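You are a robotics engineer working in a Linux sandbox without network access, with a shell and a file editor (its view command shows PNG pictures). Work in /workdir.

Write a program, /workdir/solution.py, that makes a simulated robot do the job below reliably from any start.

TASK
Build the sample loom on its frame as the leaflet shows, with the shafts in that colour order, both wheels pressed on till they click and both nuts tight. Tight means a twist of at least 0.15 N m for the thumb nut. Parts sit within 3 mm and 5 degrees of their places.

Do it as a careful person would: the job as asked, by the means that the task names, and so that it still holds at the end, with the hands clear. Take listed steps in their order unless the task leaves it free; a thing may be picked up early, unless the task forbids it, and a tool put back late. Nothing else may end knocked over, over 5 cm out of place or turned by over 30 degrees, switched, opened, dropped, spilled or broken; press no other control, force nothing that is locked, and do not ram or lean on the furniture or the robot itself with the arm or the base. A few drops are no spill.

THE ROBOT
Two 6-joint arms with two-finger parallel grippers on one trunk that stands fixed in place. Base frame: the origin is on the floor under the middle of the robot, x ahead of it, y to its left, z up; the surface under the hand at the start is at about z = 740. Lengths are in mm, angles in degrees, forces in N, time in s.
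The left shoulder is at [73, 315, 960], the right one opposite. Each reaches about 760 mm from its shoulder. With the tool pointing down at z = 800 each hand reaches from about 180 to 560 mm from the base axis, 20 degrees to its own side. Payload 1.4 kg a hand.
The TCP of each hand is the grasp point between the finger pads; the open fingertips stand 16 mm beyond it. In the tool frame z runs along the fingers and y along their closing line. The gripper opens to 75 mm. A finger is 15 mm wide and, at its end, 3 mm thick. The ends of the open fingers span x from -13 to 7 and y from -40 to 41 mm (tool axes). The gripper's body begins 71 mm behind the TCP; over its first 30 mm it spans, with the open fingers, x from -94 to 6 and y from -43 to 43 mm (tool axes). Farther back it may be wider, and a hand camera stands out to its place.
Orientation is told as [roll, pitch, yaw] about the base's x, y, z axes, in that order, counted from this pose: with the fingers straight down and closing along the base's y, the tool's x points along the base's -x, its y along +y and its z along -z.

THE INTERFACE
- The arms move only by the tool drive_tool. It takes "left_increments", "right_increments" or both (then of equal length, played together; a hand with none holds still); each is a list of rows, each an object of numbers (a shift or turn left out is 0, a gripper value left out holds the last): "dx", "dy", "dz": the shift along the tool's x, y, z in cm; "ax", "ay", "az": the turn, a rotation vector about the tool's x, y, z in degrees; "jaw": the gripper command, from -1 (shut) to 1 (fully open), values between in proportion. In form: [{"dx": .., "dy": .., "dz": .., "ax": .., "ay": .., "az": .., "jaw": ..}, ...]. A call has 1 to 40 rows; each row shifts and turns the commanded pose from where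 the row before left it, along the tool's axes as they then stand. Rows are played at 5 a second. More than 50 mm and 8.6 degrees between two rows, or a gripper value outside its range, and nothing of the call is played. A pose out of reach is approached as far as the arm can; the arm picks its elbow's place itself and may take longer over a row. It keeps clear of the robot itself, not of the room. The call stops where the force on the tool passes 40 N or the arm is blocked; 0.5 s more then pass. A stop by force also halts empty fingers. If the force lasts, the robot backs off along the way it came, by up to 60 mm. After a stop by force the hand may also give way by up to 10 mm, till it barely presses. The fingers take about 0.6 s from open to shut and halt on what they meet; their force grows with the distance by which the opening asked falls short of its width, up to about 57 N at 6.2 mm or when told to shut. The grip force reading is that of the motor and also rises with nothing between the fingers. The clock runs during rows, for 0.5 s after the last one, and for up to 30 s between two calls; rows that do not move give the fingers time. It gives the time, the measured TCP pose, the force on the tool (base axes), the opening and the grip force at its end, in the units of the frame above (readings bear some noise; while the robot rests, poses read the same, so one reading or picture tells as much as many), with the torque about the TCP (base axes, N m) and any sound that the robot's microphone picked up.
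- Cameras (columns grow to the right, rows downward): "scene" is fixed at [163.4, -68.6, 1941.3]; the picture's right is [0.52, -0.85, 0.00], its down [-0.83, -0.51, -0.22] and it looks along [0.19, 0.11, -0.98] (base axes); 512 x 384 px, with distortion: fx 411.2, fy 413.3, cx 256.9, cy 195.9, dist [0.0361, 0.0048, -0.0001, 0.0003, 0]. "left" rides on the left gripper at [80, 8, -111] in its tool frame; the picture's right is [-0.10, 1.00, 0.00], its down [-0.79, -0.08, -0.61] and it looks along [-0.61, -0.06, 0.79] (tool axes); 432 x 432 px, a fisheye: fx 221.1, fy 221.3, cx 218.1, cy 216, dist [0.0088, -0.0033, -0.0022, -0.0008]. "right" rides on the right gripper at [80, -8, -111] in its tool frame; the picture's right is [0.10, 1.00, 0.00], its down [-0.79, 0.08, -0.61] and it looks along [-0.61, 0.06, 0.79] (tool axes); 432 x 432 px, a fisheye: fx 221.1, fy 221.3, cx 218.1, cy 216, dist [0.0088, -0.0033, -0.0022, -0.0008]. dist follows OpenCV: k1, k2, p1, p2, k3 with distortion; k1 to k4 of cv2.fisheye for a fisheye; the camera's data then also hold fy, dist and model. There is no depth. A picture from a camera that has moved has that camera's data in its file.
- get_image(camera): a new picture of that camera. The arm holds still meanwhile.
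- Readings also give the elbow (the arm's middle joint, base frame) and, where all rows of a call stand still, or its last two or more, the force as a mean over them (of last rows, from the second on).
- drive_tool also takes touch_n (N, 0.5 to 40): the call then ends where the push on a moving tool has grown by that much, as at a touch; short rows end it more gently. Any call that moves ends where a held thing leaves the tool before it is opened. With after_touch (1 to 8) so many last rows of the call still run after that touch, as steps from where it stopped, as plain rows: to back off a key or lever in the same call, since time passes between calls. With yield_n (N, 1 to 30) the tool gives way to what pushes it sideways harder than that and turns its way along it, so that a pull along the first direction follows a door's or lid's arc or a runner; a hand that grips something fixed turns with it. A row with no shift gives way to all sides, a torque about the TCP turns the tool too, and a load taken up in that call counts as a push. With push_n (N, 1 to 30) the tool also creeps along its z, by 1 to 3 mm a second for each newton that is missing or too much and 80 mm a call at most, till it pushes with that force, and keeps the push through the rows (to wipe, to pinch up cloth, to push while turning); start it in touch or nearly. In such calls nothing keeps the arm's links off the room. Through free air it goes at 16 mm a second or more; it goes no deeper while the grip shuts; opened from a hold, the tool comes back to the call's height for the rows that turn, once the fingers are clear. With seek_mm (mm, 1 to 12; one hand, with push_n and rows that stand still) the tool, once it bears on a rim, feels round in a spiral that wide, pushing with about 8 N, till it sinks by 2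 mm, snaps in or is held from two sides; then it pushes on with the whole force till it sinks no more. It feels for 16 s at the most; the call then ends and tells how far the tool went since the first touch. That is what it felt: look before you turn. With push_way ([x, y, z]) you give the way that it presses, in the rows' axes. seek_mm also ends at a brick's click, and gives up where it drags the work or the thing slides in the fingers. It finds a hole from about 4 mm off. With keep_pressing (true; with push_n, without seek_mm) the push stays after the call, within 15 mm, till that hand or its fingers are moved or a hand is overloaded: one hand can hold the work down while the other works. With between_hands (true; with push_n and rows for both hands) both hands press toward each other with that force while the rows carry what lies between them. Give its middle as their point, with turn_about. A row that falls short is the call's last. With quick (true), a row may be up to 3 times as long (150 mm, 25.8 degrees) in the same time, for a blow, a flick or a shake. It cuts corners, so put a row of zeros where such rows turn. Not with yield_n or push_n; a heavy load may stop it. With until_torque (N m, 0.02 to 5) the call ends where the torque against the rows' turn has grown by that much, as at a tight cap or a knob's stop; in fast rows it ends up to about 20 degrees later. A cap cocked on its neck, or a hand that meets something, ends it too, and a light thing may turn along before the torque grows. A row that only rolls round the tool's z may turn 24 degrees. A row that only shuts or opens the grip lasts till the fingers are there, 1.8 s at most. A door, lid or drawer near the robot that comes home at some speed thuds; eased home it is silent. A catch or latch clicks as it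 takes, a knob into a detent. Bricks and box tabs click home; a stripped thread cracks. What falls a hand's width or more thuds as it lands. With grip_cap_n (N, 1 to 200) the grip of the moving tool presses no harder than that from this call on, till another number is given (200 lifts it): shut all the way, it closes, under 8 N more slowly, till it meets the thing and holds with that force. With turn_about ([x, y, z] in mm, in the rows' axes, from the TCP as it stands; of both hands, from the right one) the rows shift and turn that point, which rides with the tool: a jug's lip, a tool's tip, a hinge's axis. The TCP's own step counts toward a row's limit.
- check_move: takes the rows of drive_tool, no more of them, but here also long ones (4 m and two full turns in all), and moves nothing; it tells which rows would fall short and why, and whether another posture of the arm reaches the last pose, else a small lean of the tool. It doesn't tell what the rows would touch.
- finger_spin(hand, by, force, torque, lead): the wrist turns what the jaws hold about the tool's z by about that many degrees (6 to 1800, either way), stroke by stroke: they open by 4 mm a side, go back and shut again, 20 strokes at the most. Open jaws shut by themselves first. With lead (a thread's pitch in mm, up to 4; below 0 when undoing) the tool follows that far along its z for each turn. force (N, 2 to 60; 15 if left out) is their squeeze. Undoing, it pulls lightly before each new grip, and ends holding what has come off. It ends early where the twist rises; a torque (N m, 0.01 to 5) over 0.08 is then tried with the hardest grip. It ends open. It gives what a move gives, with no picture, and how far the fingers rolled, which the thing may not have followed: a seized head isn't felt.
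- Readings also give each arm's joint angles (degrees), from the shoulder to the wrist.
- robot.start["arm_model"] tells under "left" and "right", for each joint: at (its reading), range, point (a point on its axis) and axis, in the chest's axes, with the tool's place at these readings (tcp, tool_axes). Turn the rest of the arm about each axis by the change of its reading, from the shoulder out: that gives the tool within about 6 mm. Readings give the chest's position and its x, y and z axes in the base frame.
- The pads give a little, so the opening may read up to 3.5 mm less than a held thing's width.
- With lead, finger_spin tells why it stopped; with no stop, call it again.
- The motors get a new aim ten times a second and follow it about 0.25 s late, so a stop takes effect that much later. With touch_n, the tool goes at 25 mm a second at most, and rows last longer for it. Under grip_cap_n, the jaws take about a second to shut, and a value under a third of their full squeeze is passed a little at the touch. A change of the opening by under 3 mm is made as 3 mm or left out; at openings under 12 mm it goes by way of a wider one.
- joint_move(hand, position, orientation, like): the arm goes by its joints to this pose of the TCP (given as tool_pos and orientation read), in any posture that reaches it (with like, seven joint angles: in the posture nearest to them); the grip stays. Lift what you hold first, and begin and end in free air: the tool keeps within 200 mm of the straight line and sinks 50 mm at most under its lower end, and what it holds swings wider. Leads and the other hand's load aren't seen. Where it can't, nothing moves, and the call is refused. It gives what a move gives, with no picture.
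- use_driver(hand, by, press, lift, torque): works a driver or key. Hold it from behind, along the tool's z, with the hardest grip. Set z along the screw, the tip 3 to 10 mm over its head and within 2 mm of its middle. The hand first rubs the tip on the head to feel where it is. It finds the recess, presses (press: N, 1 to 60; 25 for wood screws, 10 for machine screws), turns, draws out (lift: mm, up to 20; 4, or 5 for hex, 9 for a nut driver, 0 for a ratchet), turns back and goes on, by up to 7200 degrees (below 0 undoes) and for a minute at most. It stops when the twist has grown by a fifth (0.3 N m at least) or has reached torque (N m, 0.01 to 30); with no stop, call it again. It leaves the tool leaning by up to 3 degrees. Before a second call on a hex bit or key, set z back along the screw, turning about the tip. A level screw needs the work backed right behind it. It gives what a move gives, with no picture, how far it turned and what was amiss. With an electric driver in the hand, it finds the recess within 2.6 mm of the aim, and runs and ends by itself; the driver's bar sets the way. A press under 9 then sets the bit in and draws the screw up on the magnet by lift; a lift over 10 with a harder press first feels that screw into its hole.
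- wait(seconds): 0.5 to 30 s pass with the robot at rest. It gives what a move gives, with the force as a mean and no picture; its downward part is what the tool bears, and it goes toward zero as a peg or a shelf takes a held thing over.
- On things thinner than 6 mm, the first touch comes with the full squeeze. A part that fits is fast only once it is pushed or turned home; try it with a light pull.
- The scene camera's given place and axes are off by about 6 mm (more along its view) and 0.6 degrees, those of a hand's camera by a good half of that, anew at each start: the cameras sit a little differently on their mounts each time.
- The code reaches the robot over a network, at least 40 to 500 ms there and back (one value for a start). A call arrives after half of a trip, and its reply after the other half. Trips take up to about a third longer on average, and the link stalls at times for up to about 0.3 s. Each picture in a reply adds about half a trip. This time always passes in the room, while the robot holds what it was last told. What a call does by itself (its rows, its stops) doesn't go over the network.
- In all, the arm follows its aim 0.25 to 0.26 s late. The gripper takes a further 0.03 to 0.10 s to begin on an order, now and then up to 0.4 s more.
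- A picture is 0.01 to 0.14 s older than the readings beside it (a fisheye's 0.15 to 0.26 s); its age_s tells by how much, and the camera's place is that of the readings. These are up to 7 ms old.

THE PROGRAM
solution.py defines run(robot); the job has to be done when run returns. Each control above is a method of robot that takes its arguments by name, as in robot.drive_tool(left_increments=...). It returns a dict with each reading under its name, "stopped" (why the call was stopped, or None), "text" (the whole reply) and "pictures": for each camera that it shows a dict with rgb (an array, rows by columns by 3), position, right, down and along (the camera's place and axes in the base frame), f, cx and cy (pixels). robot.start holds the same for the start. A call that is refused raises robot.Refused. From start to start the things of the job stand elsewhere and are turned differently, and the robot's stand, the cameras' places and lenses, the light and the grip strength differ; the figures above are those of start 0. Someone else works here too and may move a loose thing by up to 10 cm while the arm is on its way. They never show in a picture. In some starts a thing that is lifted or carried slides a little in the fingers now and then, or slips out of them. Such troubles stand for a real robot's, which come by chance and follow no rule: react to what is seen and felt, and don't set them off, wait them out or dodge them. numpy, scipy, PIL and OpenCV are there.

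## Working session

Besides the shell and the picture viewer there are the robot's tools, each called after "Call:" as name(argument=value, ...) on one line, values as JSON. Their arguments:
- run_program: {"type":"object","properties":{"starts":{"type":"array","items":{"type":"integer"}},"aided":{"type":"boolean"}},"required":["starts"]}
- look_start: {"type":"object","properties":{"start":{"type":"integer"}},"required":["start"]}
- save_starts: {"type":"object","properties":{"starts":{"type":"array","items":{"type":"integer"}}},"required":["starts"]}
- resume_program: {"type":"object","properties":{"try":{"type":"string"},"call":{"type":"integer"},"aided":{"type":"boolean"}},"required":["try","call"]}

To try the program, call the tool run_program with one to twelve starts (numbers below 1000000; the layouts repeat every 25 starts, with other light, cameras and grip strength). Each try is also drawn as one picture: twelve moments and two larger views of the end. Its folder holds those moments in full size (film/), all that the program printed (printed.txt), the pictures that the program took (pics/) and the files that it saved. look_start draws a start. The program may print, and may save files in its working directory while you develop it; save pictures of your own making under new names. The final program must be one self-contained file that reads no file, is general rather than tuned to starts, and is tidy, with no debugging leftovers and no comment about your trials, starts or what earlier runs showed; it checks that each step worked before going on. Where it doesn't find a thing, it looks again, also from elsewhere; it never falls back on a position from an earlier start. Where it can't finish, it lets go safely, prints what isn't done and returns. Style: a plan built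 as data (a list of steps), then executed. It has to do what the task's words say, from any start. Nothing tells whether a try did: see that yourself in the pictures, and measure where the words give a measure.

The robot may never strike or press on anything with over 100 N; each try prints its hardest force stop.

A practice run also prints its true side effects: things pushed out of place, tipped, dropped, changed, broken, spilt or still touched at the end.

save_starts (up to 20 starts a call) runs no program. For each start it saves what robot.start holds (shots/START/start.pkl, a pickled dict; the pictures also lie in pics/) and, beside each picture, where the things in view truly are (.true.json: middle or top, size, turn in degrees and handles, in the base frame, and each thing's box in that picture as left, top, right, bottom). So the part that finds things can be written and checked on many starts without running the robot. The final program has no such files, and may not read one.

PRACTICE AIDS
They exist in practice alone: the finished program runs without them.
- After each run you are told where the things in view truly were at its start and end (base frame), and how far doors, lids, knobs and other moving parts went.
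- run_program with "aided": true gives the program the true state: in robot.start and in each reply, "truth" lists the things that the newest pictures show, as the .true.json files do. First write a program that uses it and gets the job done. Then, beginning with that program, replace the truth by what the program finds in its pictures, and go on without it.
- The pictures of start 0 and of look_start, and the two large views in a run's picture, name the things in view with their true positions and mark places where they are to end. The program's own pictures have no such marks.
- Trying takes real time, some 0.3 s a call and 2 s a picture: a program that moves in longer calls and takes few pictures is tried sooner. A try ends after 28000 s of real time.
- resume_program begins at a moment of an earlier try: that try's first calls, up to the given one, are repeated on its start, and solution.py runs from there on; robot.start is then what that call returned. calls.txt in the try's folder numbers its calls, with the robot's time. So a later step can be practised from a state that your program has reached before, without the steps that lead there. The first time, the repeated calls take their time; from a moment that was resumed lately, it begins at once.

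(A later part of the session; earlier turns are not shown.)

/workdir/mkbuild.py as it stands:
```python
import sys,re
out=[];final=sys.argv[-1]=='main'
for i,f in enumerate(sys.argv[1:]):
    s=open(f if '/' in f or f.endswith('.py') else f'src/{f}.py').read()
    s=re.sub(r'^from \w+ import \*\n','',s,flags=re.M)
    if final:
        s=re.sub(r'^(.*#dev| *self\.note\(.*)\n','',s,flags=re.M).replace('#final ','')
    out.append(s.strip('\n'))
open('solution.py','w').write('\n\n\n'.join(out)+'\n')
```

```bash
cd /workdir && ls && wc -l src/*.py && cat devrun.py && cat dfull.py && cat mk.sh
```

```text
a1.py
a2.py
a3.py
a4.py
ba.pkl
ba.py
cam.py
d1.py
d2.py
d3.py
d4.py
d5.py
d6.py
d7.py
d8.py
d9.py
dev.py
devrun.py
dfull.py
dims.json
dims2.json
e1.py
e2.py
ec.py
fit.pkl
fitdims.py
lg.sh
mk.sh
mkbuild.py
mock.py
ortho.py
ov.py
pics
plot.py
pm.py
reach.py
rep.py
runs
sfm.py
sh2.py
sheet.py
shots
solution.py
src
src_033
start0
strays.py
t1.py
t10.py
t11.py
t12.py
t13.py
t14.py
t15.py
t16.py
t17.py
t18.py
t19.py
t2.py
t3.py
t4.py
t5.py
t6.py
t7.py
t8.py
t9.py
v
zoom.py
zoom2.py
   158 src/arm.py
   159 src/belief.py
   342 src/bench.py
   701 src/build.py
    63 src/geo.py
    82 src/grasps.py
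    89 src/hand.py
    55 src/kin.py
    96 src/kit.py
    23 src/main.py
   245 src/plan.py
    62 src/search.py
   127 src/shapes.py
    33 src/steps.py
   118 src/track.py
   142 src/vis.py
  2495 total
import pickle,os,time,traceback
np.set_printoptions(precision=1,suppress=True,linewidth=200)
class Counted:
    def __init__(self,robot): self.robot=robot;self.n=0;self.start=robot.start;self.Refused=robot.Refused;self.t=0;self.T={}
    def __getattr__(self,k):
        f=getattr(self.robot,k)
        def g(**a):
            self.n+=1;t0=time.time();r=f(**a);T=self.T.setdefault(k,[0,0,0]);T[0]+=1;T[1]+=time.time()-t0;T[2]+=r.get('time_s',self.t)-self.t;self.t=r.get('time_s',self.t)
            for line in r['text'].split('\n'):
                if any(w in line.lower() for w in ('sound','heard','click','thud','crack','short')): log('   >>',k,line[:200])
            if r.get('stopped'): log('   >> stopped',k,r['stopped'])
            return r
        return g
LOGF=open('log.txt','a',buffering=1) if os.path.basename(os.getcwd())!='workdir' else open('/tmp/log.txt','w')
def log(*a): print(*[np.array2string(x,separator=' ').replace('\n','') if isinstance(x,np.ndarray) else (f'{x:.2f}' if isinstance(x,float) else x) for x in a],file=LOGF)
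def state_of(b):
    M=b.belief.members;ix=lambda t:None if t is None else M.index(t)
    return dict(belief=b.belief.save(),parents=[ix(getattr(m,'parent',None)) for m in M],scene=[ix(t) for t in b.scene],placed=[ix(t) for t in b.placed],lay={ix(t):v for t,v in b.lay.items()},pulled=b.rack_pulled,
      arms={h:dict({k:getattr(a,k) for k in ('q','play_state','opening','known_command','trim','lens','reply')},load=ix(a.load),grasp=a.grasp and tuple(a.grasp)) for h,a in b.arms.items()})
def restore(b,s):
    M=b.belief.members;n=len(b.belief.cov);b.belief.restore(s['belief']);b.belief.cov=np.pad(b.belief.cov,(0,n-len(b.belief.cov)));b.scene=[M[i] for i in s['scene']]
    b.placed={M[i] for i in s.get('placed',[])};b.lay={M[i]:v for i,v in s.get('lay',{}).items()};b.rack_pulled=s.get('pulled',False)
    for m,p in zip(M,s['parents']):
        if hasattr(m,'parent'): m.parent=None if p is None else M[p]
    for h,a in b.arms.items():
        d=dict(s['arms'][h]);d['load']=None if d['load'] is None else M[d['load']];d['grasp']=d['grasp'] and Grasp(*d['grasp']);d.setdefault('known_command',d.pop('command',None));a.__dict__.update(d)
def overlay(p,s=2):
    im=cv2.resize(np.ascontiguousarray(p.rgb[:,:,::-1]),None,fx=s,fy=s,interpolation=cv2.INTER_CUBIC)
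    m=cv2.resize((p.room>0).astype(np.uint8),None,fx=s,fy=s,interpolation=cv2.INTER_NEAREST)
    cv2.drawContours(im,cv2.findContours(m,cv2.RETR_LIST,cv2.CHAIN_APPROX_NONE)[0],-1,(255,255,0),1)
    for k,(e,w,d) in enumerate(p.fits[:1]+p.fits[1:][-1:]):
        for q,ww in zip(e['pixel']+e['normal']*d[:,None],w):
            x,y=np.round((q+0.5)*s-0.5).astype(int);im[y:y+1+k,x:x+1+k]=((0,255,0) if k else (255,255,0)) if ww>0.4 else (255,0,255)
    return np.ascontiguousarray(im[:int(320*s)][::-1,::-1])
class Dev(Builder):
    def __init__(self,robot):
        self.R=Counted(robot);super().__init__(self.R);self.t0=time.time();os.makedirs('o',exist_ok=True)
    def snap(self,*arms):
        P=super().snap(*arms)
        pickle.dump((state_of(self),[a.hand for a in arms]),open(f'o/{self.R.n:04d}.pkl','wb'))
        return P
    def note(self,tag,*w):
        head=f'{self.R.n:4d} {self.R.t:5.0f}s {tag}'
        if tag in('look','found','survey'):
            cv2.imwrite(f'o/{self.R.n:04d}.jpg',np.hstack([overlay(p) for p in w[1]]),[cv2.IMWRITE_JPEG_QUALITY,88])
            if tag=='look': log(head,w[0].kind,len(w[1]),'share',float(w[2][0]),'seen',int(w[2][2]),'WIDE'*w[2][3])
            elif tag=='found': log(head,w[0].kind,float(w[1][0].share),w[0].place[:3,3],rotvec(w[0].place[:3,:3])/DEG)
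            else: log(head,int(w[0].seen),float(w[0].share))
        elif tag=='chain': log(head,*[f'{h.arm.hand} c={h.cost:.1f} p={h.grasp.tool[:3,3].round()} z={h.grasp.tool[:3,2].round(1)} y={h.grasp.tool[:3,1].round(1)} |' for h in w[0]])
        else: log(head,*w)
    def checkpoint(self,name):
        pickle.dump(state_of(self),open(f'cp_{self.R.n}.pkl','wb'));log(f'=== {name} call {self.R.n} t {self.R.t:.0f} real {time.time()-self.t0:.0f} cpu {time.process_time():.0f}',*[f'{k[:3]} {v[0]}/{v[1]:.0f}/{v[2]:.0f}' for k,v in self.R.T.items()])
    def carry_out(self,step):
        self.checkpoint(step.part)
        try: return super().carry_out(step)
        except Exception:
            log(traceback.format_exc());raise
    def review(self):
        self.checkpoint('review');r=super().review();log('amiss',[s.part for s in r]);return r
    def resume(self,run,call):
        restore(self,pickle.load(open(f'/workdir/runs/{run}/cp_{call}.pkl','rb')));self.R.n=call
STEP={s.part:s for s in PLAN}
def closeups(b,arm,point,toward,n,spreadv=0.6,near=45,seed=0,roomy=14):
    """camera poses close to a point"""
    rng=np.random.default_rng(seed);bodies=b.bodies();other=balls_of(arm.other);found=[]
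    for _ in range(9000):
        t=unit(np.array(toward)+spreadv*rng.normal(size=3));sight=rot(X*rng.uniform(15,42)*DEG)@rot(Y*rng.uniform(-25,25)*DEG)@Z
        turn=Rotation.align_vectors([t,rng.normal(size=3)],[sight,X],[1e6,1])[0].as_matrix();d=rng.uniform(near,near+90)
        tool=pose(point-t*d,turn)@inv(arm.camera.value);q,m=arm.solve(tool)
        if m>5:
            B=balls_of(arm,q)
            if clearance(B,bodies)>roomy and gap_between(B,other)>25:
                dist=cast([(x.shape,x.place) for x in b.scene if x.parent is not arm],pose(point-t*d),t[None])[0][0]
                if dist>d-16: found.append((d,t,tool))
        if len(found)>150: break
    out=[]
    while found and len(out)<n:
        k=min(range(len(found)),key=lambda i:found[i][0]+(40*np.arccos(min(1,found[i][1]@unit(np.array(toward)))) if not out else 120*max(0,0.9-min(np.linalg.norm(found[i][1]-o[1]) for o in out))))
        out.append(found.pop(k))
    return out
def inspect(b,hand,name,point,toward,n,**k):
    arm=b.arms[hand]
    for d,t,tool in closeups(b,arm,point,toward,n,**k):
        try: b.move(arm,tool)
        except Trouble as e: log(e);continue
        p,=b.snap(arm);f=b.orient(arm,p);b.note('survey',f,[p]);log('   ',name,float(d),t)
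def run(robot):
    builder, undone = Dev(robot), {step.part: "not begun" for step in PLAN}
    def work_through(steps):
        for step in steps:
            if all(mate == "frame" or builder.parts[mate] in builder.placed for _, mate in step.mates):
                undone[step.part] = builder.carry_out(step)
    try:
        builder.survey()
        work_through(PLAN)
        amiss = builder.review()
        work_through([step for step in PLAN if undone[step.part] or step in amiss])
        builder.stand_clear()
    except Exception:
        log(traceback.format_exc())
    builder.checkpoint('end')
    log('UNDONE',{k:v for k,v in undone.items() if v});print('UNDONE',{k:v for k,v in undone.items() if v})
python3 mkbuild.py geo kin shapes vis kit belief track hand search arm grasps plan bench steps build "$@"
```

```bash
cd /workdir && cat src/build.py src/main.py
```

```text
from steps import *

# ---------------------------------------------------------------- taking parts and fitting them
IN_JAWS, SLID, SLID_FAR = spread((1.2, 0.7, 1.2), (0.8, 2.0, 0.8)), spread((0.5, 0.1, 0.5), (0.15, 0.5, 0.15)), spread((6, 0.5, 6), (1, 9, 1))
SEATED = spread((0.5, 0.7, 0.3), (0.3, 0.3, 0.4))
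# For fits unlike the rest: how near (mm) the aim has to be, how far past the way in the stroke aims, and how far down counts as in.
FITS = {"roller": (1.8, 18, 6), "wheel": (1.1, 9, 4), "nut": (0.9, 8, 3)}
THREAD, SWEEP_STEP, NUT_ROOM, TIGHT = 5.0, 8, 42, 0.2
ATTEMPTS, REPEATS, INSECURE = 9, 4, 100.0
RACK_PULLS, OUT_OF_PLACE = (0, 32, 50, 70, 95, 115), 30
WORK_AREA = np.array([(-165, -620), (180, 640)])


class Builder(Bench):
    def __init__(self, robot):
        super().__init__(robot)
        self.placed, self.vouched, self.scatter, self.rack_stood = set(), set(), 0.0, None

    def varied(self, grasps):
        """The grasps with their costs shaken up, the more so the more attempts at a step have failed."""
        extra = {grasp.family: self.scatter * self.rng.uniform() for grasp in grasps}
        return [grasp._replace(cost=grasp.cost + extra[grasp.family]) for grasp in grasps]

    def way_home(self, step):
        return self.frame.place[:3, :3] @ step.way

    def hover(self, step):
        """From the seat back to where the part is lined up (room axes)."""
        return -self.way_home(step) * (62 if step.part == "castle top" else step.depth + 16)

    def seat(self, step, height=0.0):
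        """The part's pose at a height short of its seat, led by where its mates truly are."""
        seat = self.frame.place @ shifted(step.seat, -step.way * height)
        points = apply(seat, [point for point, _ in step.mates])
        led = np.array([point if mate == "frame" else self.lead(mate, point) for point, (_, mate) in zip(points, step.mates)])
        way = self.way_home(step)
        led -= np.outer((led - points) @ way, way)
        turn = rot(np.cross(unit(points[-1] - points[0]), unit(led[-1] - led[0])))
        return pose(led.mean(0) + turn @ (seat[:3, 3] - points.mean(0)), turn @ seat[:3, :3])

    def lead(self, name, point):
        """Where a point goes that belongs to a fitted part, given how that part truly sits."""
        nominal = self.frame.place @ SEATS[name]
        return apply(self.parts[name].place @ self.nearest_turn(self.parts[name], nominal) @ inv(nominal), point)

    @staticmethod
    def nearest_turn(part, place):
        """The symmetry of a part that brings it nearest to a pose."""
        turn = part.place[:3, :3].T @ place[:3, :3]
        if part.kind in ROUND_ABOUT:
            axis = ROUND_ABOUT[part.kind]
            *vector, scalar = Rotation.from_matrix(turn).as_quat()
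            return pose(turn=rot(axis * 2 * np.arctan2(axis @ vector, scalar)))
        return max((s for s, _ in symmetries(part.kind)), key=lambda s: np.trace(s[:3, :3].T @ turn))

    def access(self, arm, step, grasps=None):
        """How well an arm can fit a part by these grasps, or by the one it has."""
        part, screwed = self.parts[step.part], step.finish == "screw"
        seat = self.seat(step, THREAD * screwed)
        turns = np.array([seat @ yawed(0, 0, 0, -a) @ inv(seat) for a in range(10, 150, 10)])

        def short_sweep(q):
            return (1 - np.cumprod(arm.solve(turns @ forward(arm.hand, q))[1] > 4)).sum() / 5

        return Access(arm, part.kind, seat, grasps or [arm.grasp._replace(tool=inv(part.value))],
                      functools.partial(placing_stops, self.hover(step) - Z * THREAD * screwed, turns[1:2] if screwed else []),
                      self.bodies(part), short_sweep if screwed else None, spare=1.0 if grasps else 0.3)

    def picking(self, part, place, grasps, snug=False):
        """How well each arm can take a part from a place; snug, with less room all round."""
        room, run, spare = (9.0, 36.0, 0.6) if snug else (JAW_ROOM, BACK_OFF, 1.0)
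        grasps, stops = [g._replace(room=room, run=run) for g in grasps], functools.partial(picking_stops, room=room, run=run)
        return [Access(arm, part.kind, place, grasps, stops, self.bodies(part), spare=spare) for arm in self.arms.values()]

    def chain(self, step):
        """The holds, in order, that take a part from where it is to its seat; none if it has to be laid down first."""
        part = self.parts[step.part]
        grasps, bodies = self.varied(grasps_on(part.kind, part.shape)), self.bodies(part)
        placing = [self.access(arm, step, grasps) for arm in self.arms.values()]

        def passed_on(firsts):
            return [] if part.kind == "nut" else relay(part, firsts, [hold for access in placing for hold in access.holds(2)], bodies)

        if isinstance(part.parent, Arm):
            held = [Hold(0.0, part.parent, part.parent.grasp._replace(tool=inv(part.value)))]
            usable = held if self.access(part.parent, step).holds(0) else []
            return (held[0].grasp.cost < INSECURE and usable) or passed_on(held) or usable
        firsts = []
        for snug in (False, True):
            picking = self.picking(part, part.place, grasps, snug)
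            direct = direct_holds(picking, placing)
            if direct and direct[0].cost < PASS_COST + 4:
                return direct
            firsts += [hold for access in picking for hold in access.holds(1)]
            chains = [chain for chain in (direct, passed_on(firsts)) if chain]
            if chains:
                return min(chains, key=lambda chain: sum(hold.cost + PASS_COST for hold in chain))
        if not firsts:
            raise Trouble("found no way to take hold of it")
        return [min(firsts, key=lambda hold: hold.cost)]

    def lose(self, part):
        """Give up the belief that a part is held, or lies where it lay."""
        for arm in self.arms.values():
            arm.load = None if arm.load is part else arm.load
        part.put(self.table, inv(self.table.place) @ part.place, ON_SOMETHING)
        self.scene = [thing for thing in self.scene if thing is not part]
        self.placed.discard(part)
        self.vouched.discard(part)

    @staticmethod
    def grips(arm, grasp):
        return -5 < arm.opening - grasp.width < 3.5

    def check_grip(self, arm, grasp):
        if not self.grips(arm, grasp):
            raise Trouble(f"the {arm.hand} hand does not hold it")

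    def look_held(self, arm, *helpers, doubt=SLID):
        """Look at what a hand holds; if it is not seen as expected, search for it between the pads."""
        self.check_grip(arm, arm.grasp)
        fit = self.look([arm, *helpers], arm.load, [doubt, SLID_FAR], inv(arm.load.value))
        if fit.seen > 25 and fit.share < ABSENT + 0.05:
            self.find_in_hand(arm, max(fit.share + 0.2, PRESENT))

    def find_in_hand(self, arm, need):
        """Search for a part that has slid down or swung round between the pads; tells whether it was found."""
        part, (picture,) = arm.load, self.snap(arm)
        held, before, about, down = part.value, self.belief.save(), pose((-2, 0, 6)), unit(-arm.place[2, :3] * (1, 0, 1))
        best, fingers = (need, before), [hand_balls(max(round(arm.opening) + extra, 0), 4) for extra in (8, -3)]
        for slide, angle in itertools.product(range(0, 71, 10), range(-90, 91, 12)):
            place = about @ pose(turn=rot(Y * angle * DEG)) @ inv(about) @ shifted(held, down * slide)
            wide, narrow = (clearance(balls, [(part.shape, place)], 5) for balls in fingers)
            if wide > -1 and narrow < 2:
                part.put(arm, place, np.zeros(6))
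                part.loosen(SLID_FAR, inv(place))
                fit = track(self.belief, picture, arm.camera, self.scene, [part])
                best = max(best, (fit.share * fit.seen / (fit.seen + 5), self.belief.save()), key=lambda option: option[0])
                self.belief.restore(before)
        self.belief.restore(best[1])
        self.note("in hand?", best[0], offset(held, part.value) / spread(1, 1))
        return best[0] > need

    def close_on(self, part, hold, **options):
        """From in front of a part: look, go in and shut the jaws on it. Gives the tool's pose on the part."""
        arm, grasp, viewers = hold.arm, hold.grasp, [hold.arm]

        def tool_at(distance):
            return backed(part.place @ grasp.tool, distance, grasp.back)

        def check(first):
            doubts, axes = resting_doubts(part, 4, 3)
            fit = self.look(viewers, part, [doubts[0] if first else STEADY, doubts[1]], axes)
            if fit.seen > 12 and fit.share < ABSENT + 0.05 and part not in self.vouched and not isinstance(part.parent, Arm):
                raise Trouble("it is not where it was")
            return fit.seen

        if check(True) < 15 and arm.other.load is None:
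            self.watch(arm.other, part, [part.shape.bounds.mean(0)], [tool_at(0), shifted(tool_at(0), Z * 2 * LIFT)])
            viewers.append(arm.other)
            check(False)
        if min(clearance(balls_of(arm, q), self.bodies(part)) for q in arm.reach([tool_at(24), tool_at(0)])) < 0.3:
            raise Trouble("there is too little room round it")
        arm.stroke(tool_at(grasp.run), tool_at(24), 0.7)
        check(False)
        if arm.miss(tool_at(24)) > 4:
            arm.stroke(tool_at(grasp.run), tool_at(24), 0.7)
        for allowed in (2.6, 3.5, 4.5) if part.kind == "nut" else (3.5, 3.5, 4.5):
            arm.stroke(tool_at(min(grasp.run, 38)), tool_at(0))
            miss = offset(tool_at(0), arm.place)
            self.note("closing", miss / spread(1, 1), arm.trim / DEG)
            if np.linalg.norm(miss[:3] * (1, 1, 0.7)) < allowed:
                arm.set_jaws(0, **options)
                return nudged(grasp.tool, miss * (1, 0, 1, 0, 1, 0))
            arm.glide(backed(arm.place, 30, grasp.back))
            arm.stroke(tool_at(grasp.run), tool_at(24), 0.7)
        raise Trouble("the jaws did not get round it")

    def come_to(self, part, hold):
        self.move(hold.arm, backed(part.place @ hold.grasp.tool, hold.grasp.run, hold.grasp.back), min(hold.grasp.width + hold.grasp.room, 75))

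    @staticmethod
    def attach(part, hold, tool):
        part.put(hold.arm, inv(tool), IN_JAWS, tool)
        hold.arm.load, hold.arm.grasp = part, hold.grasp

    def pick(self, part, hold, up):
        """Take a part and draw it clear, along a direction."""
        arm, self.lay[part] = hold.arm, inv(self.table.place) @ part.place
        self.park(arm.other)
        self.come_to(part, hold)
        tool = self.close_on(part, hold)
        self.check_grip(arm, hold.grasp)
        self.attach(part, hold, tool)
        skin = apply(part.place, part.shape.skin)
        rise = next((h for h in np.arange(LIFT, 180, 10) if clearance(as_balls(skin + up * h), self.bodies(), 7) > 6), LIFT)
        arm.glide(shifted(arm.place, up * rise))
        self.look_held(arm)

    def pass_over(self, part, giver, taker):
        place = meeting_place(giver, taker, part.shape, self.bodies())
        if place is None:
            raise Trouble("found no place to pass it from hand to hand")
        self.park(taker.arm)
        self.move(giver.arm, place @ giver.grasp.tool)
        self.look_held(giver.arm)
        self.come_to(part, taker)
        self.look_held(giver.arm, taker.arm)
        tool = self.close_on(part, taker)
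        self.check_grip(taker.arm, taker.grasp)
        try:
            self.open_jaws(giver.arm)
        finally:
            self.attach(part, taker, tool)
        giver.arm.glide(backed(giver.arm.place, max(BACK_OFF, giver.grasp.depth + 20)))
        self.look_held(taker.arm, giver.arm)

    def make_way(self, part):
        """Draw the rack toward the robot as far as it takes to get at a part that lies behind it."""
        rack, grasps, costs = self.fixtures["rack"], grasps_on(part.kind, part.shape), []
        stands = rack.value
        for pull in RACK_PULLS:
            rack.value = shifted(stands, -X * pull)
            free = clearance(as_balls(apply(rack.place, rack.shape.skin)), [(STAND, np.eye(4)), (self.frame.shape, self.frame.place)]) > 6
            holds = [hold for access in self.picking(part, part.place, grasps) for hold in access.holds(1)] if free or not pull else []
            costs.append(min([hold.cost for hold in holds], default=np.inf) + (2.5 + pull / 40) * (pull > 0))
        rack.value = stands
        if np.argmin(costs):
            self.rack_stood = stands if self.rack_stood is None else self.rack_stood
            self.slide_rack(-X * (RACK_PULLS[np.argmin(costs)] + 3))

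    def slide_rack(self, shift):
        rack = self.fixtures["rack"]
        others = self.bodies(rack, *(thing for thing in self.scene if thing.parent is rack))

        def hindrance(arm, q):
            tool = shifted(forward(arm.hand, q), shift)
            ends, margins = arm.solve(np.array([tool, backed(tool)]))
            return 12 / margins.min() if margins.min() > 4 and min(clearance(balls_of(arm, end), others) for end in ends) > 8 else np.inf

        holds = [hold for arm in self.arms.values() for hold in Access(
            arm, "rack", rack.place, self.varied(grasps_on("rack", rack.shape)), lambda *way: picking_stops(*way)[:3], self.bodies(),
            functools.partial(hindrance, arm)).holds(2)]
        if not holds:
            raise Trouble("found no way to slide the rack")
        _, arm, _ = hold = min(holds, key=lambda hold: hold.cost)
        self.vouched.add(rack)
        self.park(arm.other)
        self.come_to(rack, hold)
        self.close_on(rack, hold)
        self.check_grip(arm, hold.grasp)
        start, goal = arm.place, shifted(arm.place, shift)
        try:
            for lead in (0, 0.7, 1.0):
                short = (goal - arm.place)[:3, 3] * (1, 1, 0)
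                if np.linalg.norm(short) > 7:
                    arm.glide(shifted(goal, lead * short.clip(-20, 20)), 3.0)
            arm.relax()
        finally:
            rack.value = shifted(rack.value, (arm.place - start)[:3, 3] * (1, 1, 0))
        self.open_jaws(arm, rack)
        self.look([arm], rack, [PUSHED, ON_TABLE])
        self.withdraw(arm)
        self.note("slid", shift, offset(self.rack_stood, rack.value) / spread(1, 1))

    def put_rack_back(self):
        """Return the rack to where it stood if it was drawn far from there."""
        for _ in range(3 * (self.rack_stood is not None)):
            shift = (self.rack_stood - self.fixtures["rack"].value)[:3, 3] * (1, 1, 0)
            if np.linalg.norm(shift) > OUT_OF_PLACE:
                self.slide_rack(shift)

    def free_places(self, arm):
        """Places on the table or in the tray, beside the loom, where an arm can lay down what it holds; each with its tool pose."""
        part, bodies, grasp = arm.load, self.bodies(), arm.grasp._replace(tool=inv(arm.load.value))
        stances, area = stances_of(part, [Z] if part.kind == "nut" else resting_ups(part)), self.frame.value[:2, 3] + WORK_AREA
< truncated lines 277-427 >
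... 3])
        return [arm.aim(q) + arm.lag() * h + arm.strain(q, point, -Z * push) for q, h in zip(joints, heading)]

    def sweep(self, arm, step, tools):
        """The leading part of these tool poses round a stud that an arm can reach with room to spare."""
        (joints, margin), bodies = arm.solve(tools), self.bodies(self.parts[step.part])
        return tools[:next((k for k, q in enumerate(joints) if margin[k] < 5 or clearance(arm_balls(arm.hand, q, NUT_ROOM), bodies, 4) < 3), None)]

    def press_down(self, step, arm, tool_at):
        """Press a nut down its stud as far as the thread; tells whether it is far enough on to stay."""
        self.work_in(step, arm, tool_at, 3.0, 0.5)
        self.gauge(step, arm)
        return self.height(step) < step.depth - 3

    def start_thread(self, step, arm, tool_at):
        self.park(arm.other)
        seat, tool = self.seat(step), tool_at(self.height(step))
        tools = self.sweep(arm, step, np.array([seat @ yawed(0, 0, 0, -a) @ inv(seat) @ tool for a in range(0, 100, 5)]))
        if len(tools) > 2:
            arm.follow(self.turning(arm, step, tools, 3.0))

    def longest_sweep(self, step):
        """The arm that can turn a nut farthest in one stroke, and the tool poses of that stroke."""
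        rings = self.seat(step, 1.0) @ np.array([yawed(0, 0, 0, -a) for a in range(0, 540, SWEEP_STEP)])
        options = []
        for arm, grasp in itertools.product(self.arms.values(), map(nut_grasp, range(-56, 57, 4))):
            tools = rings @ grasp.tool
            reached, above = (arm.solve(shifted(tools, Z * height))[1] > 6 for height in (0, 35))
            options += [(np.cumprod(reached[k:k + 22]).sum() - 4 * grasp.cost, 4 * grasp.cost, arm, tools[k:k + 22])
                        for k in range(360 // SWEEP_STEP) if above[k]]
        best = 0, None, None
        for bound, cost, arm, tools in sorted(options, key=lambda option: -option[0]):
            if bound > best[0]:
                tools = self.sweep(arm, step, tools)
                best = max(best, (len(tools) - cost, arm, tools), key=lambda option: option[0])
        if best[1] is None:
            raise Trouble("found no way to turn it")
        return best[1:]

    def screw_down(self, step):
        """Turn a nut stroke by stroke with a light grip till it resists, then tighten it with a firm one; both slip before harm is done."""
        nut, (arm, tools) = self.parts[step.part], self.longest_sweep(step)
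        tools, whole = inv(self.seat(step)) @ tools, np.arange(len(tools))
        short = whole[max(len(tools) // 2 - 3, 0):][:4]
        self.note("sweep", arm.hand, len(tools) * SWEEP_STEP, tools[0, :3, 2])

        def stroke(way, grip):
            """Swing back with open jaws, shut them and turn along a way; gives the twist (N m) at its end."""
            at = np.argmin([arm.miss(self.seat(step) @ tool) for tool in tools])
            back = np.linspace(at, way[0], abs(at - way[0]) + 2).round().astype(int)
            arm.follow(self.turning(arm, step, self.seat(step) @ tools[back], 0))
            if grip:
                arm.set_jaws(0, grip_cap_n=grip)
            try:
                if grip and abs(arm.opening - 27) > 3.5:
                    raise Trouble("the jaws missed it")
                path = self.turning(arm, step, self.seat(step) @ tools[way], 1.5)
                arm.follow(path + path[-1:] * 4 * (way is short))
                lever = (arm.place[:3, 3] - nut.place[:3, 3]) / 1000
                twist = arm.reply[arm.hand + "_torque"][2] + np.cross(lever, arm.reply[arm.hand + "_wrist_force"])[2]
                self.note("   stroke", len(way), grip, twist, arm.opening, arm.reply[arm.hand + "_gripper_force"], (arm.command - arm.q) / DEG * 10)
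                return twist
            except Slip:
                return np.nan
            finally:
                arm.play([arm.q, arm.q], NUT_ROOM, grip_cap_n=200)

        def still_there():
            fit = self.look([arm], nut, [spread((0.2, 0.2, 1.5), 0.1), spread(2, 1)])
            self.note("nut at", *self.misses(step))
            if fit.seen > 12 and fit.share < ABSENT and nut not in self.vouched:
                raise Trouble("it is not on its stud")

        self.park(arm.other)
        self.move(arm, self.seat(step, 35) @ tools[0], NUT_ROOM)
        still_there()
        arm.glide(self.seat(step) @ tools[0])
        idle, firm, resisted = stroke(short, 0), 46, 0
        for count in range(int(12 * 360 / SWEEP_STEP / len(whole))):
            resisted = resisted + 1 if stroke(whole, 20) > idle + 0.1 else 0
            if resisted or count % 4 == 3:
                arm.refresh()
                still_there()
            if resisted > 5:
                break
            if self.height(step) < (2.4 + 0.4 * resisted if resisted else 1.3):
                twist = stroke(short, firm) - idle
                if twist > TIGHT:
                    nut.put(self.frame, step.seat, SEATED)
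                    return self.withdraw(arm)
                firm = 200 if twist > TIGHT / 2 else firm
        raise Trouble("it did not get tight")

    def insert(self, step, arm):
        """Bring the held part into its seat, or a nut onto its thread."""
        tool_at = self.line_up(step, arm)
        for _ in range(2):
            if self.enter(step, arm, tool_at):
                if step.finish != "screw" and self.send_home(step, arm, tool_at):
                    return
                if step.finish == "screw" and self.press_down(step, arm, tool_at):
                    with contextlib.suppress(Trouble):
                        self.start_thread(step, arm, tool_at)
                    return
                arm.relax()
                arm.glide(tool_at(step.depth + 12), 4.0)
        raise Trouble("it would not go in")

    def press_on(self, step):
        """Squeeze a wheel and the rail behind it between the jaws till it clicks."""
        wheel = self.parts[step.part]

        def clicked():
            return "snap" in self.sounds or "click" in self.sounds

        def off_rail(arm, q):
            x, _, z = apply(inv(self.frame.place) @ forward(arm.hand, q), (-1, 0, 11))
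            return 0.0 if z < RAIL_TOP - 4 and abs(x - step.seat[0, 3]) > 10 else 2.5 if z < RAIL_TOP + 2 else np.inf

        if not clicked():
            holds = [hold for arm in self.arms.values() for hold in Access(
                arm, "wheel", wheel.place, self.varied(pinches()), lambda *way: picking_stops(*way)[:3], self.bodies(),
                functools.partial(off_rail, arm), 0.8).holds(1)]
            if not holds:
                raise Trouble("found no way to press it on")
            _, arm, grasp = hold = min(holds, key=lambda hold: hold.cost)
            self.note("chain", [hold])
            self.park(arm.other)
            self.come_to(wheel, hold)
            self.close_on(wheel, hold, grip_cap_n=20)
            for force in (30, 40, 200):
                self.note("pinch", arm.opening, arm.reply[arm.hand + "_gripper_force"])
                if not clicked():
                    arm.set_jaws(0, grip_cap_n=force)
            arm.play([arm.command, arm.q, arm.q], grasp.width + JAW_ROOM, grip_cap_n=200)
            self.withdraw(arm)
        if not clicked():
            raise Trouble("it did not click")

    def check_seat(self, step, viewers, slack):
        """Look whether a part sits no more than slack short of its seat; a doubtful view is followed by others."""
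        part, sightings, avoid = self.parts[step.part], [], None
        for _ in range(3):
            viewers = viewers or [self.see(part, avoid)]
            fit = self.look(viewers, part, [spread(0.5, 0.3), spread(3, 2)])
            aside, heights = self.misses(step)
            self.note("seated?", aside, heights, fit.seen, fit.share)
            if fit.seen > 12 and fit.share > 0.45 and heights.max() < slack and np.abs(aside).max() < 5:
                return self.vouched.add(part)
            sightings += [fit.share > 0.45] * int(fit.seen > 12)
            avoid, viewers = viewers[0].camera.place[:3, 3], None
        if len(sightings) > 1:
            self.placed.discard(part)
            if not any(sightings):
                self.lose(part)
            raise Trouble("it does not sit in its place")

    def leave(self, step, arm, place=None):
        """Let go of a part that is in its seat."""
        part = arm.load
        with contextlib.suppress(Trouble):
            arm.relax()
        part.put(self.frame, inv(self.frame.place) @ (part.place if place is None else place), LYING_STILL)
        self.placed.add(part)
        self.vouched.discard(part)
        self.open_jaws(arm, part)
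        self.withdraw(arm)

    def attempt(self, step, again):
        """One try at a step, from whatever state its part is in."""
        part, viewers = self.parts[step.part], None
        if part not in self.placed:
            if again and part in self.scene and not isinstance(part.parent, Arm):
                self.vouched.add(part)
                if not self.confirm(part):
                    self.lose(part)
            arm = self.fetch(step)
            self.insert(step, arm)
            self.leave(step, arm)
            viewers = [arm, arm.other]
        if step.finish != "screw" or not viewers:
            self.check_seat(step, viewers, {"press": 9, "screw": step.depth - 1}.get(step.finish, 2.6))
        if step.finish == "screw":
            return self.screw_down(step)
        part.put(self.frame, step.seat @ inv(self.nearest_turn(part, self.frame.place @ step.seat)), SEATED)
        if step.finish == "press":
            self.press_on(step)

    def within(self, step, aside, height):
        """Whether a part is no farther than this beside its way in and short of its seat."""
        return np.abs(self.misses(step)[0]).max() < aside and -9 < self.height(step) < height

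    def check_load(self, step, arm):
        """Shut the jaws again and find out what has become of the part that they held."""
        part = arm.load
        with contextlib.suppress(Trouble):
            arm.set_jaws(0, grip_cap_n=200)
        if self.grips(arm, arm.grasp):
            self.look_held(arm)
        elif self.within(step, 5, step.depth - 2):
            seat = self.seat(step, self.height(step) if step.finish else 0)
            self.leave(step, arm, seat @ inv(self.nearest_turn(part, seat)))
        elif arm.opening > 2.5 and self.find_in_hand(arm, PRESENT):
            arm.grasp = arm.grasp._replace(width=arm.opening + 1, cost=INSECURE)
        else:
            self.lose(part)
            self.open_jaws(arm)

    def recover(self, step, regrasp):
        """After trouble: see what the hands still hold, draw empty hands back, and draw a held part back from its seat."""
        for arm in sorted(self.arms.values(), key=lambda arm: arm.load is not None):
            with contextlib.suppress(Trouble):
                if arm.load is not None:
                    self.check_load(step, arm)
                elif clearance(balls_of(arm, None, 0), self.bodies() + self.loads()) < 14:
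                    self.open_jaws(arm)
            with contextlib.suppress(Trouble):
                if arm.load is None:
                    self.withdraw(arm)
                    continue
                arm.grasp = arm.grasp._replace(cost=INSECURE) if regrasp else arm.grasp
                if self.within(step, 25, step.depth + 8):
                    arm.relax()
                    arm.glide(shifted(arm.place, -self.way_home(step) * (step.depth + 12 - self.height(step))), 4.0)

    def persist(self, step, action):
        """Try an action till it comes off or seems hopeless; gives what went wrong in the end, or None."""
        reasons = []
        while len(reasons) < ATTEMPTS and all(reasons.count(reason) < REPEATS for reason in reasons):
            self.scatter = min(0.7 * len(reasons), 2.0)
            try:
                return action(bool(reasons))
            except (Trouble, np.linalg.LinAlgError) as trouble:
                self.note("TROUBLE", str(trouble))
                reasons.append(str(trouble))
                self.recover(step, regrasp=reasons.count(reasons[-1]) > 1 and not isinstance(trouble, Slip))
        return reasons[-1]

    def carry_out(self, step):
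        """Do a step of the plan; gives what went wrong, or None."""
        self.sounds.clear()
        reason = self.persist(step, functools.partial(self.attempt, step))
        for arm in self.arms.values():
            if arm.load is not None:
                self.persist(step, lambda again: arm.load and self.set_down(arm))
        if self.persist(step, lambda again: self.put_rack_back()):
            print("The rack is not back where it stood.")
            self.rack_stood = None
        return reason

    def review(self):
        """Look over the loom from several sides; gives the steps whose parts no longer sit in their places."""
        steps, doubtful, amiss = [step for step in PLAN if self.parts[step.part] in self.placed], {}, []
        points = np.array([apply(self.parts[step.part].place, self.parts[step.part].shape.bounds.mean(0)) for step in steps])
        weights = np.ones(len(steps))
        for _ in range(3):
            with contextlib.suppress(Trouble):
                arm, shown = self.go_and_see(points, weights)
                weights *= 1 - 0.9 * shown
                picture, = self.snap(arm)
                for thing, fit in self.orient(arm, picture).each.items():
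                    if fit.seen > 12:
                        doubtful[thing] = doubtful.get(thing, True) and fit.share < 0.45
        for step in steps:
            if doubtful.get(self.parts[step.part], False):
                with contextlib.suppress(Trouble):
                    self.check_seat(step, None, 3.5)
                amiss += [step] * (self.parts[step.part] not in self.placed)
        return amiss

    def stand_clear(self):
        for arm in [*self.arms.values()] * 2:
            with contextlib.suppress(Trouble):
                if arm.load is None:
                    self.park(arm)
from build import *


def run(robot):
    builder, undone = Builder(robot), {step.part: "not begun" for step in PLAN}
    try:
        builder.survey()
        for step in PLAN:
            undone[step.part] = builder.carry_out(step)
            if undone[step.part]:
                break
        else:
            for step in builder.review():
                built_in = step.finish or any(mate == step.part for other in PLAN for _, mate in other.mates)
                undone[step.part] = "it may not sit in its place" if built_in else builder.carry_out(step)
    except Trouble as trouble:
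        print("Stopped:", trouble)
    builder.stand_clear()
    for part, reason in undone.items():
        if reason:
            print(f"Not done: {part} ({reason})")
    if not any(undone.values()):
        print("The loom is built.")
```

```bash
cd /workdir && sed -n 272,430p src/build.py
```

```text
    def free_places(self, arm):
        """Places on the table or in the tray, beside the loom, where an arm can lay down what it holds; each with its tool pose."""
        part, bodies, grasp = arm.load, self.bodies(), arm.grasp._replace(tool=inv(arm.load.value))
        stances, area = stances_of(part, [Z] if part.kind == "nut" else resting_ups(part)), self.frame.value[:2, 3] + WORK_AREA
        for height, _ in itertools.product((-4.5, 8, 30), range(1500)):
            spot = self.rng.uniform(*area)
            floor = 300 - cast(bodies, self.table.place @ pose((*spot, TABLE_Z + 300)), -Z[None])[0][0]
            place = self.table.place @ shifted(stances[self.rng.integers(len(stances))], (*spot, floor + height))
            skin = apply(place, part.shape.skin)
            if floor < 10 and ((skin[:, :2] > area[0]) & (skin[:, :2] < area[1])).all() and all(
                    clearance(as_balls(skin + shift), bodies, 1) > 0.3 for shift in (15 * X, -15 * X, 15 * Y, -15 * Y)):
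                cost, turn = Access(arm, part.kind, place, [grasp], picking_stops, bodies).best(0)
                if np.isfinite(cost):
                    yield shifted(place @ turn, -Z * (height + 6)), place @ turn @ grasp.tool

    def set_down(self, arm, step=None):
        """Lay down what a hand holds; with a step, where it can best be taken from again for that."""
        part, places = arm.load, list(itertools.islice(self.free_places(arm), 25 if step else 1))
        if not places:
            raise Trouble("found no place to lay it down")
        if step:
            grasps = grasps_on(part.kind, part.shape)
            placing = [self.access(other, step, grasps) for other in self.arms.values()]
            places.sort(key=lambda option: sum(hold.cost - 1000 for hold in direct_holds(self.picking(part, option[0], grasps), placing)))
        place, tool = places[0]
        self.park(arm.other)
        self.move(arm, shifted(tool, Z * LIFT))
        arm.stroke(shifted(tool, Z * LIFT), shifted(tool, Z * 20), 0.7)
        arm.stroke(shifted(tool, Z * 35), tool)
        self.lay[part] = inv(self.table.place) @ shifted(place, (arm.place - tool)[:3, 3] * (1, 1, 0))
        self.lose(part)
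        self.open_jaws(arm)
        arm.glide(backed(arm.place, BACK_OFF, arm.grasp.back))

    def fetch(self, step):
        """Get the part into the hand that will fit it."""
        part = self.parts[step.part]
        for _ in range(7):
            if part not in self.scene:
                self.find_again(part)
            if part.kind == "nut" and part.parent is self.table and part.value[2, 3] < TABLE_Z + 4:
                self.make_way(part)
            chain = self.chain(step)
            self.note("chain", chain)
            if not isinstance(part.parent, Arm):
                self.pick(part, chain[0], -self.way_home(step) if part.parent is self.frame else self.table.place[:3, 2])
            elif not chain:
                self.set_down(part.parent, step)
            elif len(chain) == 1:
                return chain[0].arm
            else:
                self.pass_over(part, *chain[:2])
        raise Trouble("could not get a hold on it that suits its place")

    def line_up(self, step, arm):
        """Bring the held part in front of its seat, with the other hand's camera on it; gives its tool pose by height."""
        part, helper = arm.load, arm.other
        turn = self.access(arm, step).best(0)[1]

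        def tool_at(height):
            """For that height, or for the nearest lower one if that is beyond the arm."""
            tools = np.array([self.seat(step, h) @ turn @ inv(part.value) for h in (height, *np.arange(height - 3, step.depth + 6, -3))])
            return tools[np.argmax(arm.solve(tools)[1] > 1.5)]

        self.park(helper)
        self.move(arm, tool_at(np.linalg.norm(self.hover(step)) + 10))
        self.look_held(arm)
        arm.glide(tool_at(step.depth + 8))
        way = [tool_at(step.depth + 29), tool_at(step.depth / 2), tool_at(0), backed(tool_at(0), 40, arm.grasp.back)]
        self.watch(helper, part, [point for point, _ in step.mates], way)
        return tool_at

    def misses(self, step):
        """For each mating point: how far it is beside its way in, and how far short of its seat (frame axes)."""
        part = self.parts[step.part]
        points, seat = [point for point, _ in step.mates], self.seat(step)
        now = apply(part.place @ self.nearest_turn(part, seat), points)
        heights = (apply(seat, points) - now) @ self.frame.place[:3, :3] @ step.way
        wanted = apply(self.seat(step, np.clip(heights.mean(), 0, step.depth)), points)
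        aside = (now - wanted) @ self.frame.place[:3, :3]
        return aside - np.outer(aside @ step.way, step.way), heights

    def height(self, step):
        return self.misses(step)[1].max()

    def gauge(self, step, arm, doubt=SLID):
        self.look_held(arm, arm.other, doubt=doubt)
        aside, heights = self.misses(step)
        self.note("   at", aside[:, :2] if step.way[2] else aside, heights, arm.trim / DEG)
        return np.linalg.norm(aside, axis=1).max(), heights

    def enter(self, step, arm, tool_at):
        """Rehearse the stroke just short of the way in, then carry it through; where it lands on the rim, aim anew."""
        mouth, arm.trim, aim_off = step.depth, np.zeros(6), np.zeros(3)
        near, through, inside = FITS.get(arm.load.kind, (1.8, 9, 6))
        for learn in (0.7, 0.5, 0.4):
            arm.stroke(tool_at(mouth + 29), tool_at(mouth + 7), learn)
            aside, heights = self.gauge(step, arm, STEADY)
            if aside < near and np.ptp(heights) < 3:
                break
        for hop in range(4):
            arm.stroke(*(shifted(tool_at(height), aim_off) for height in (mouth + 25, mouth - through)))
            self.note("entered", *self.misses(step))
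            if self.height(step) > mouth - inside:
                landed = self.frame.place[:3, :3] @ self.misses(step)[0].mean(0)
                self.work_in(step, arm, tool_at, 2.0 + 0.5 * hop, 0.8 + 0.1 * hop)
            if self.height(step) < mouth - inside:
                return True
            arm.relax()
            arm.glide(tool_at(mouth + 10), 4.0)
            aim_off += np.cross(self.way_home(step), self.rng.normal(size=3)) * 0.3 * hop - 0.7 * landed
        return False

    def contact(self, step, arm):
        """Where the held part meets its mates (tool axes), how far apart they are from there, and its way home (room axes)."""
        points = apply(arm.load.value @ self.nearest_turn(arm.load, self.seat(step)), [point for point, _ in step.mates])
        return points.mean(0), np.linalg.norm(points[0] - points.mean(0)), self.way_home(step)

    def work_in(self, step, arm, tool_at, force, size):
        """Press the part along its way with a force while rocking it about, so that it finds its way in."""
        point, span, way = self.contact(step, arm)
        tool, ahead = tool_at(self.misses(step)[1].mean()), self.frame.place[:3, 0]
        sizes = size * np.r_[0, np.linspace(0.3, 1, 20), 0.5, 0, 0]
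        sides = [r * rot(way * 0.8 * k) @ ahead for k, r in enumerate(sizes)]
        spins = [r * np.sin(0.5 * k) * way * (span > 20) for k, r in enumerate(sizes)]
        about = pose(apply(tool, point))
        joints = arm.reach([about @ pose(2 * side, rot(1.5 * spin / max(span, 60))) @ inv(about) @ tool for side, spin in zip(sides, spins)])
        arm.follow([arm.aim(q) + arm.strain(q, point, force * (way + 0.5 * side), 0.4 * force * span * spin)
                    for q, side, spin in zip(joints, sides, spins)])
        self.frame.loosen(PUSHED / 12)
        self.note("worked", force, *self.misses(step))

    def send_home(self, step, arm, tool_at):
        """Lower a part that is at its way in, working it on where it sticks; tells whether it got to its seat."""
        point, _, way = self.contact(step, arm)
        stride, stalls = np.clip(7 * arm.softness(point, way), 14, 50), 0
        for _ in range(24):
            before = self.height(step)
            entered = before < step.depth - 7
            if entered and not stalls:
                arm.glide(tool_at(before - stride if before > stride + 8 else -3 if before < stride else 8), 3.0)
                self.note("glided", *self.misses(step))
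            else:
                self.work_in(step, arm, tool_at, 2.0 + stalls, 0.4 if entered else 0.8 + 0.2 * stalls)
            stalls = 0 if self.height(step) < before - 2.5 else stalls + 1
            if self.height(step) < 2.0 or stalls == 3:
                self.gauge(step, arm)
                if self.height(step) < 2.0 or stalls == 3:
                    break
        return self.height(step) < 4.0

    def turning(self, arm, step, tools, push):
        """Commands that take an arm through tool poses round a stud while it bears down on the nut."""
        joints = arm.reach(tools)
        heading, point = np.tanh(np.gradient(joints, axis=0) / (0.1 * DEG)), apply(inv(tools[0]), self.seat(step)[:3, 3])
        return [arm.aim(q) + arm.lag() * h + arm.strain(q, point, -Z * push) for q, h in zip(joints, heading)]

    def sweep(self, arm, step, tools):
```

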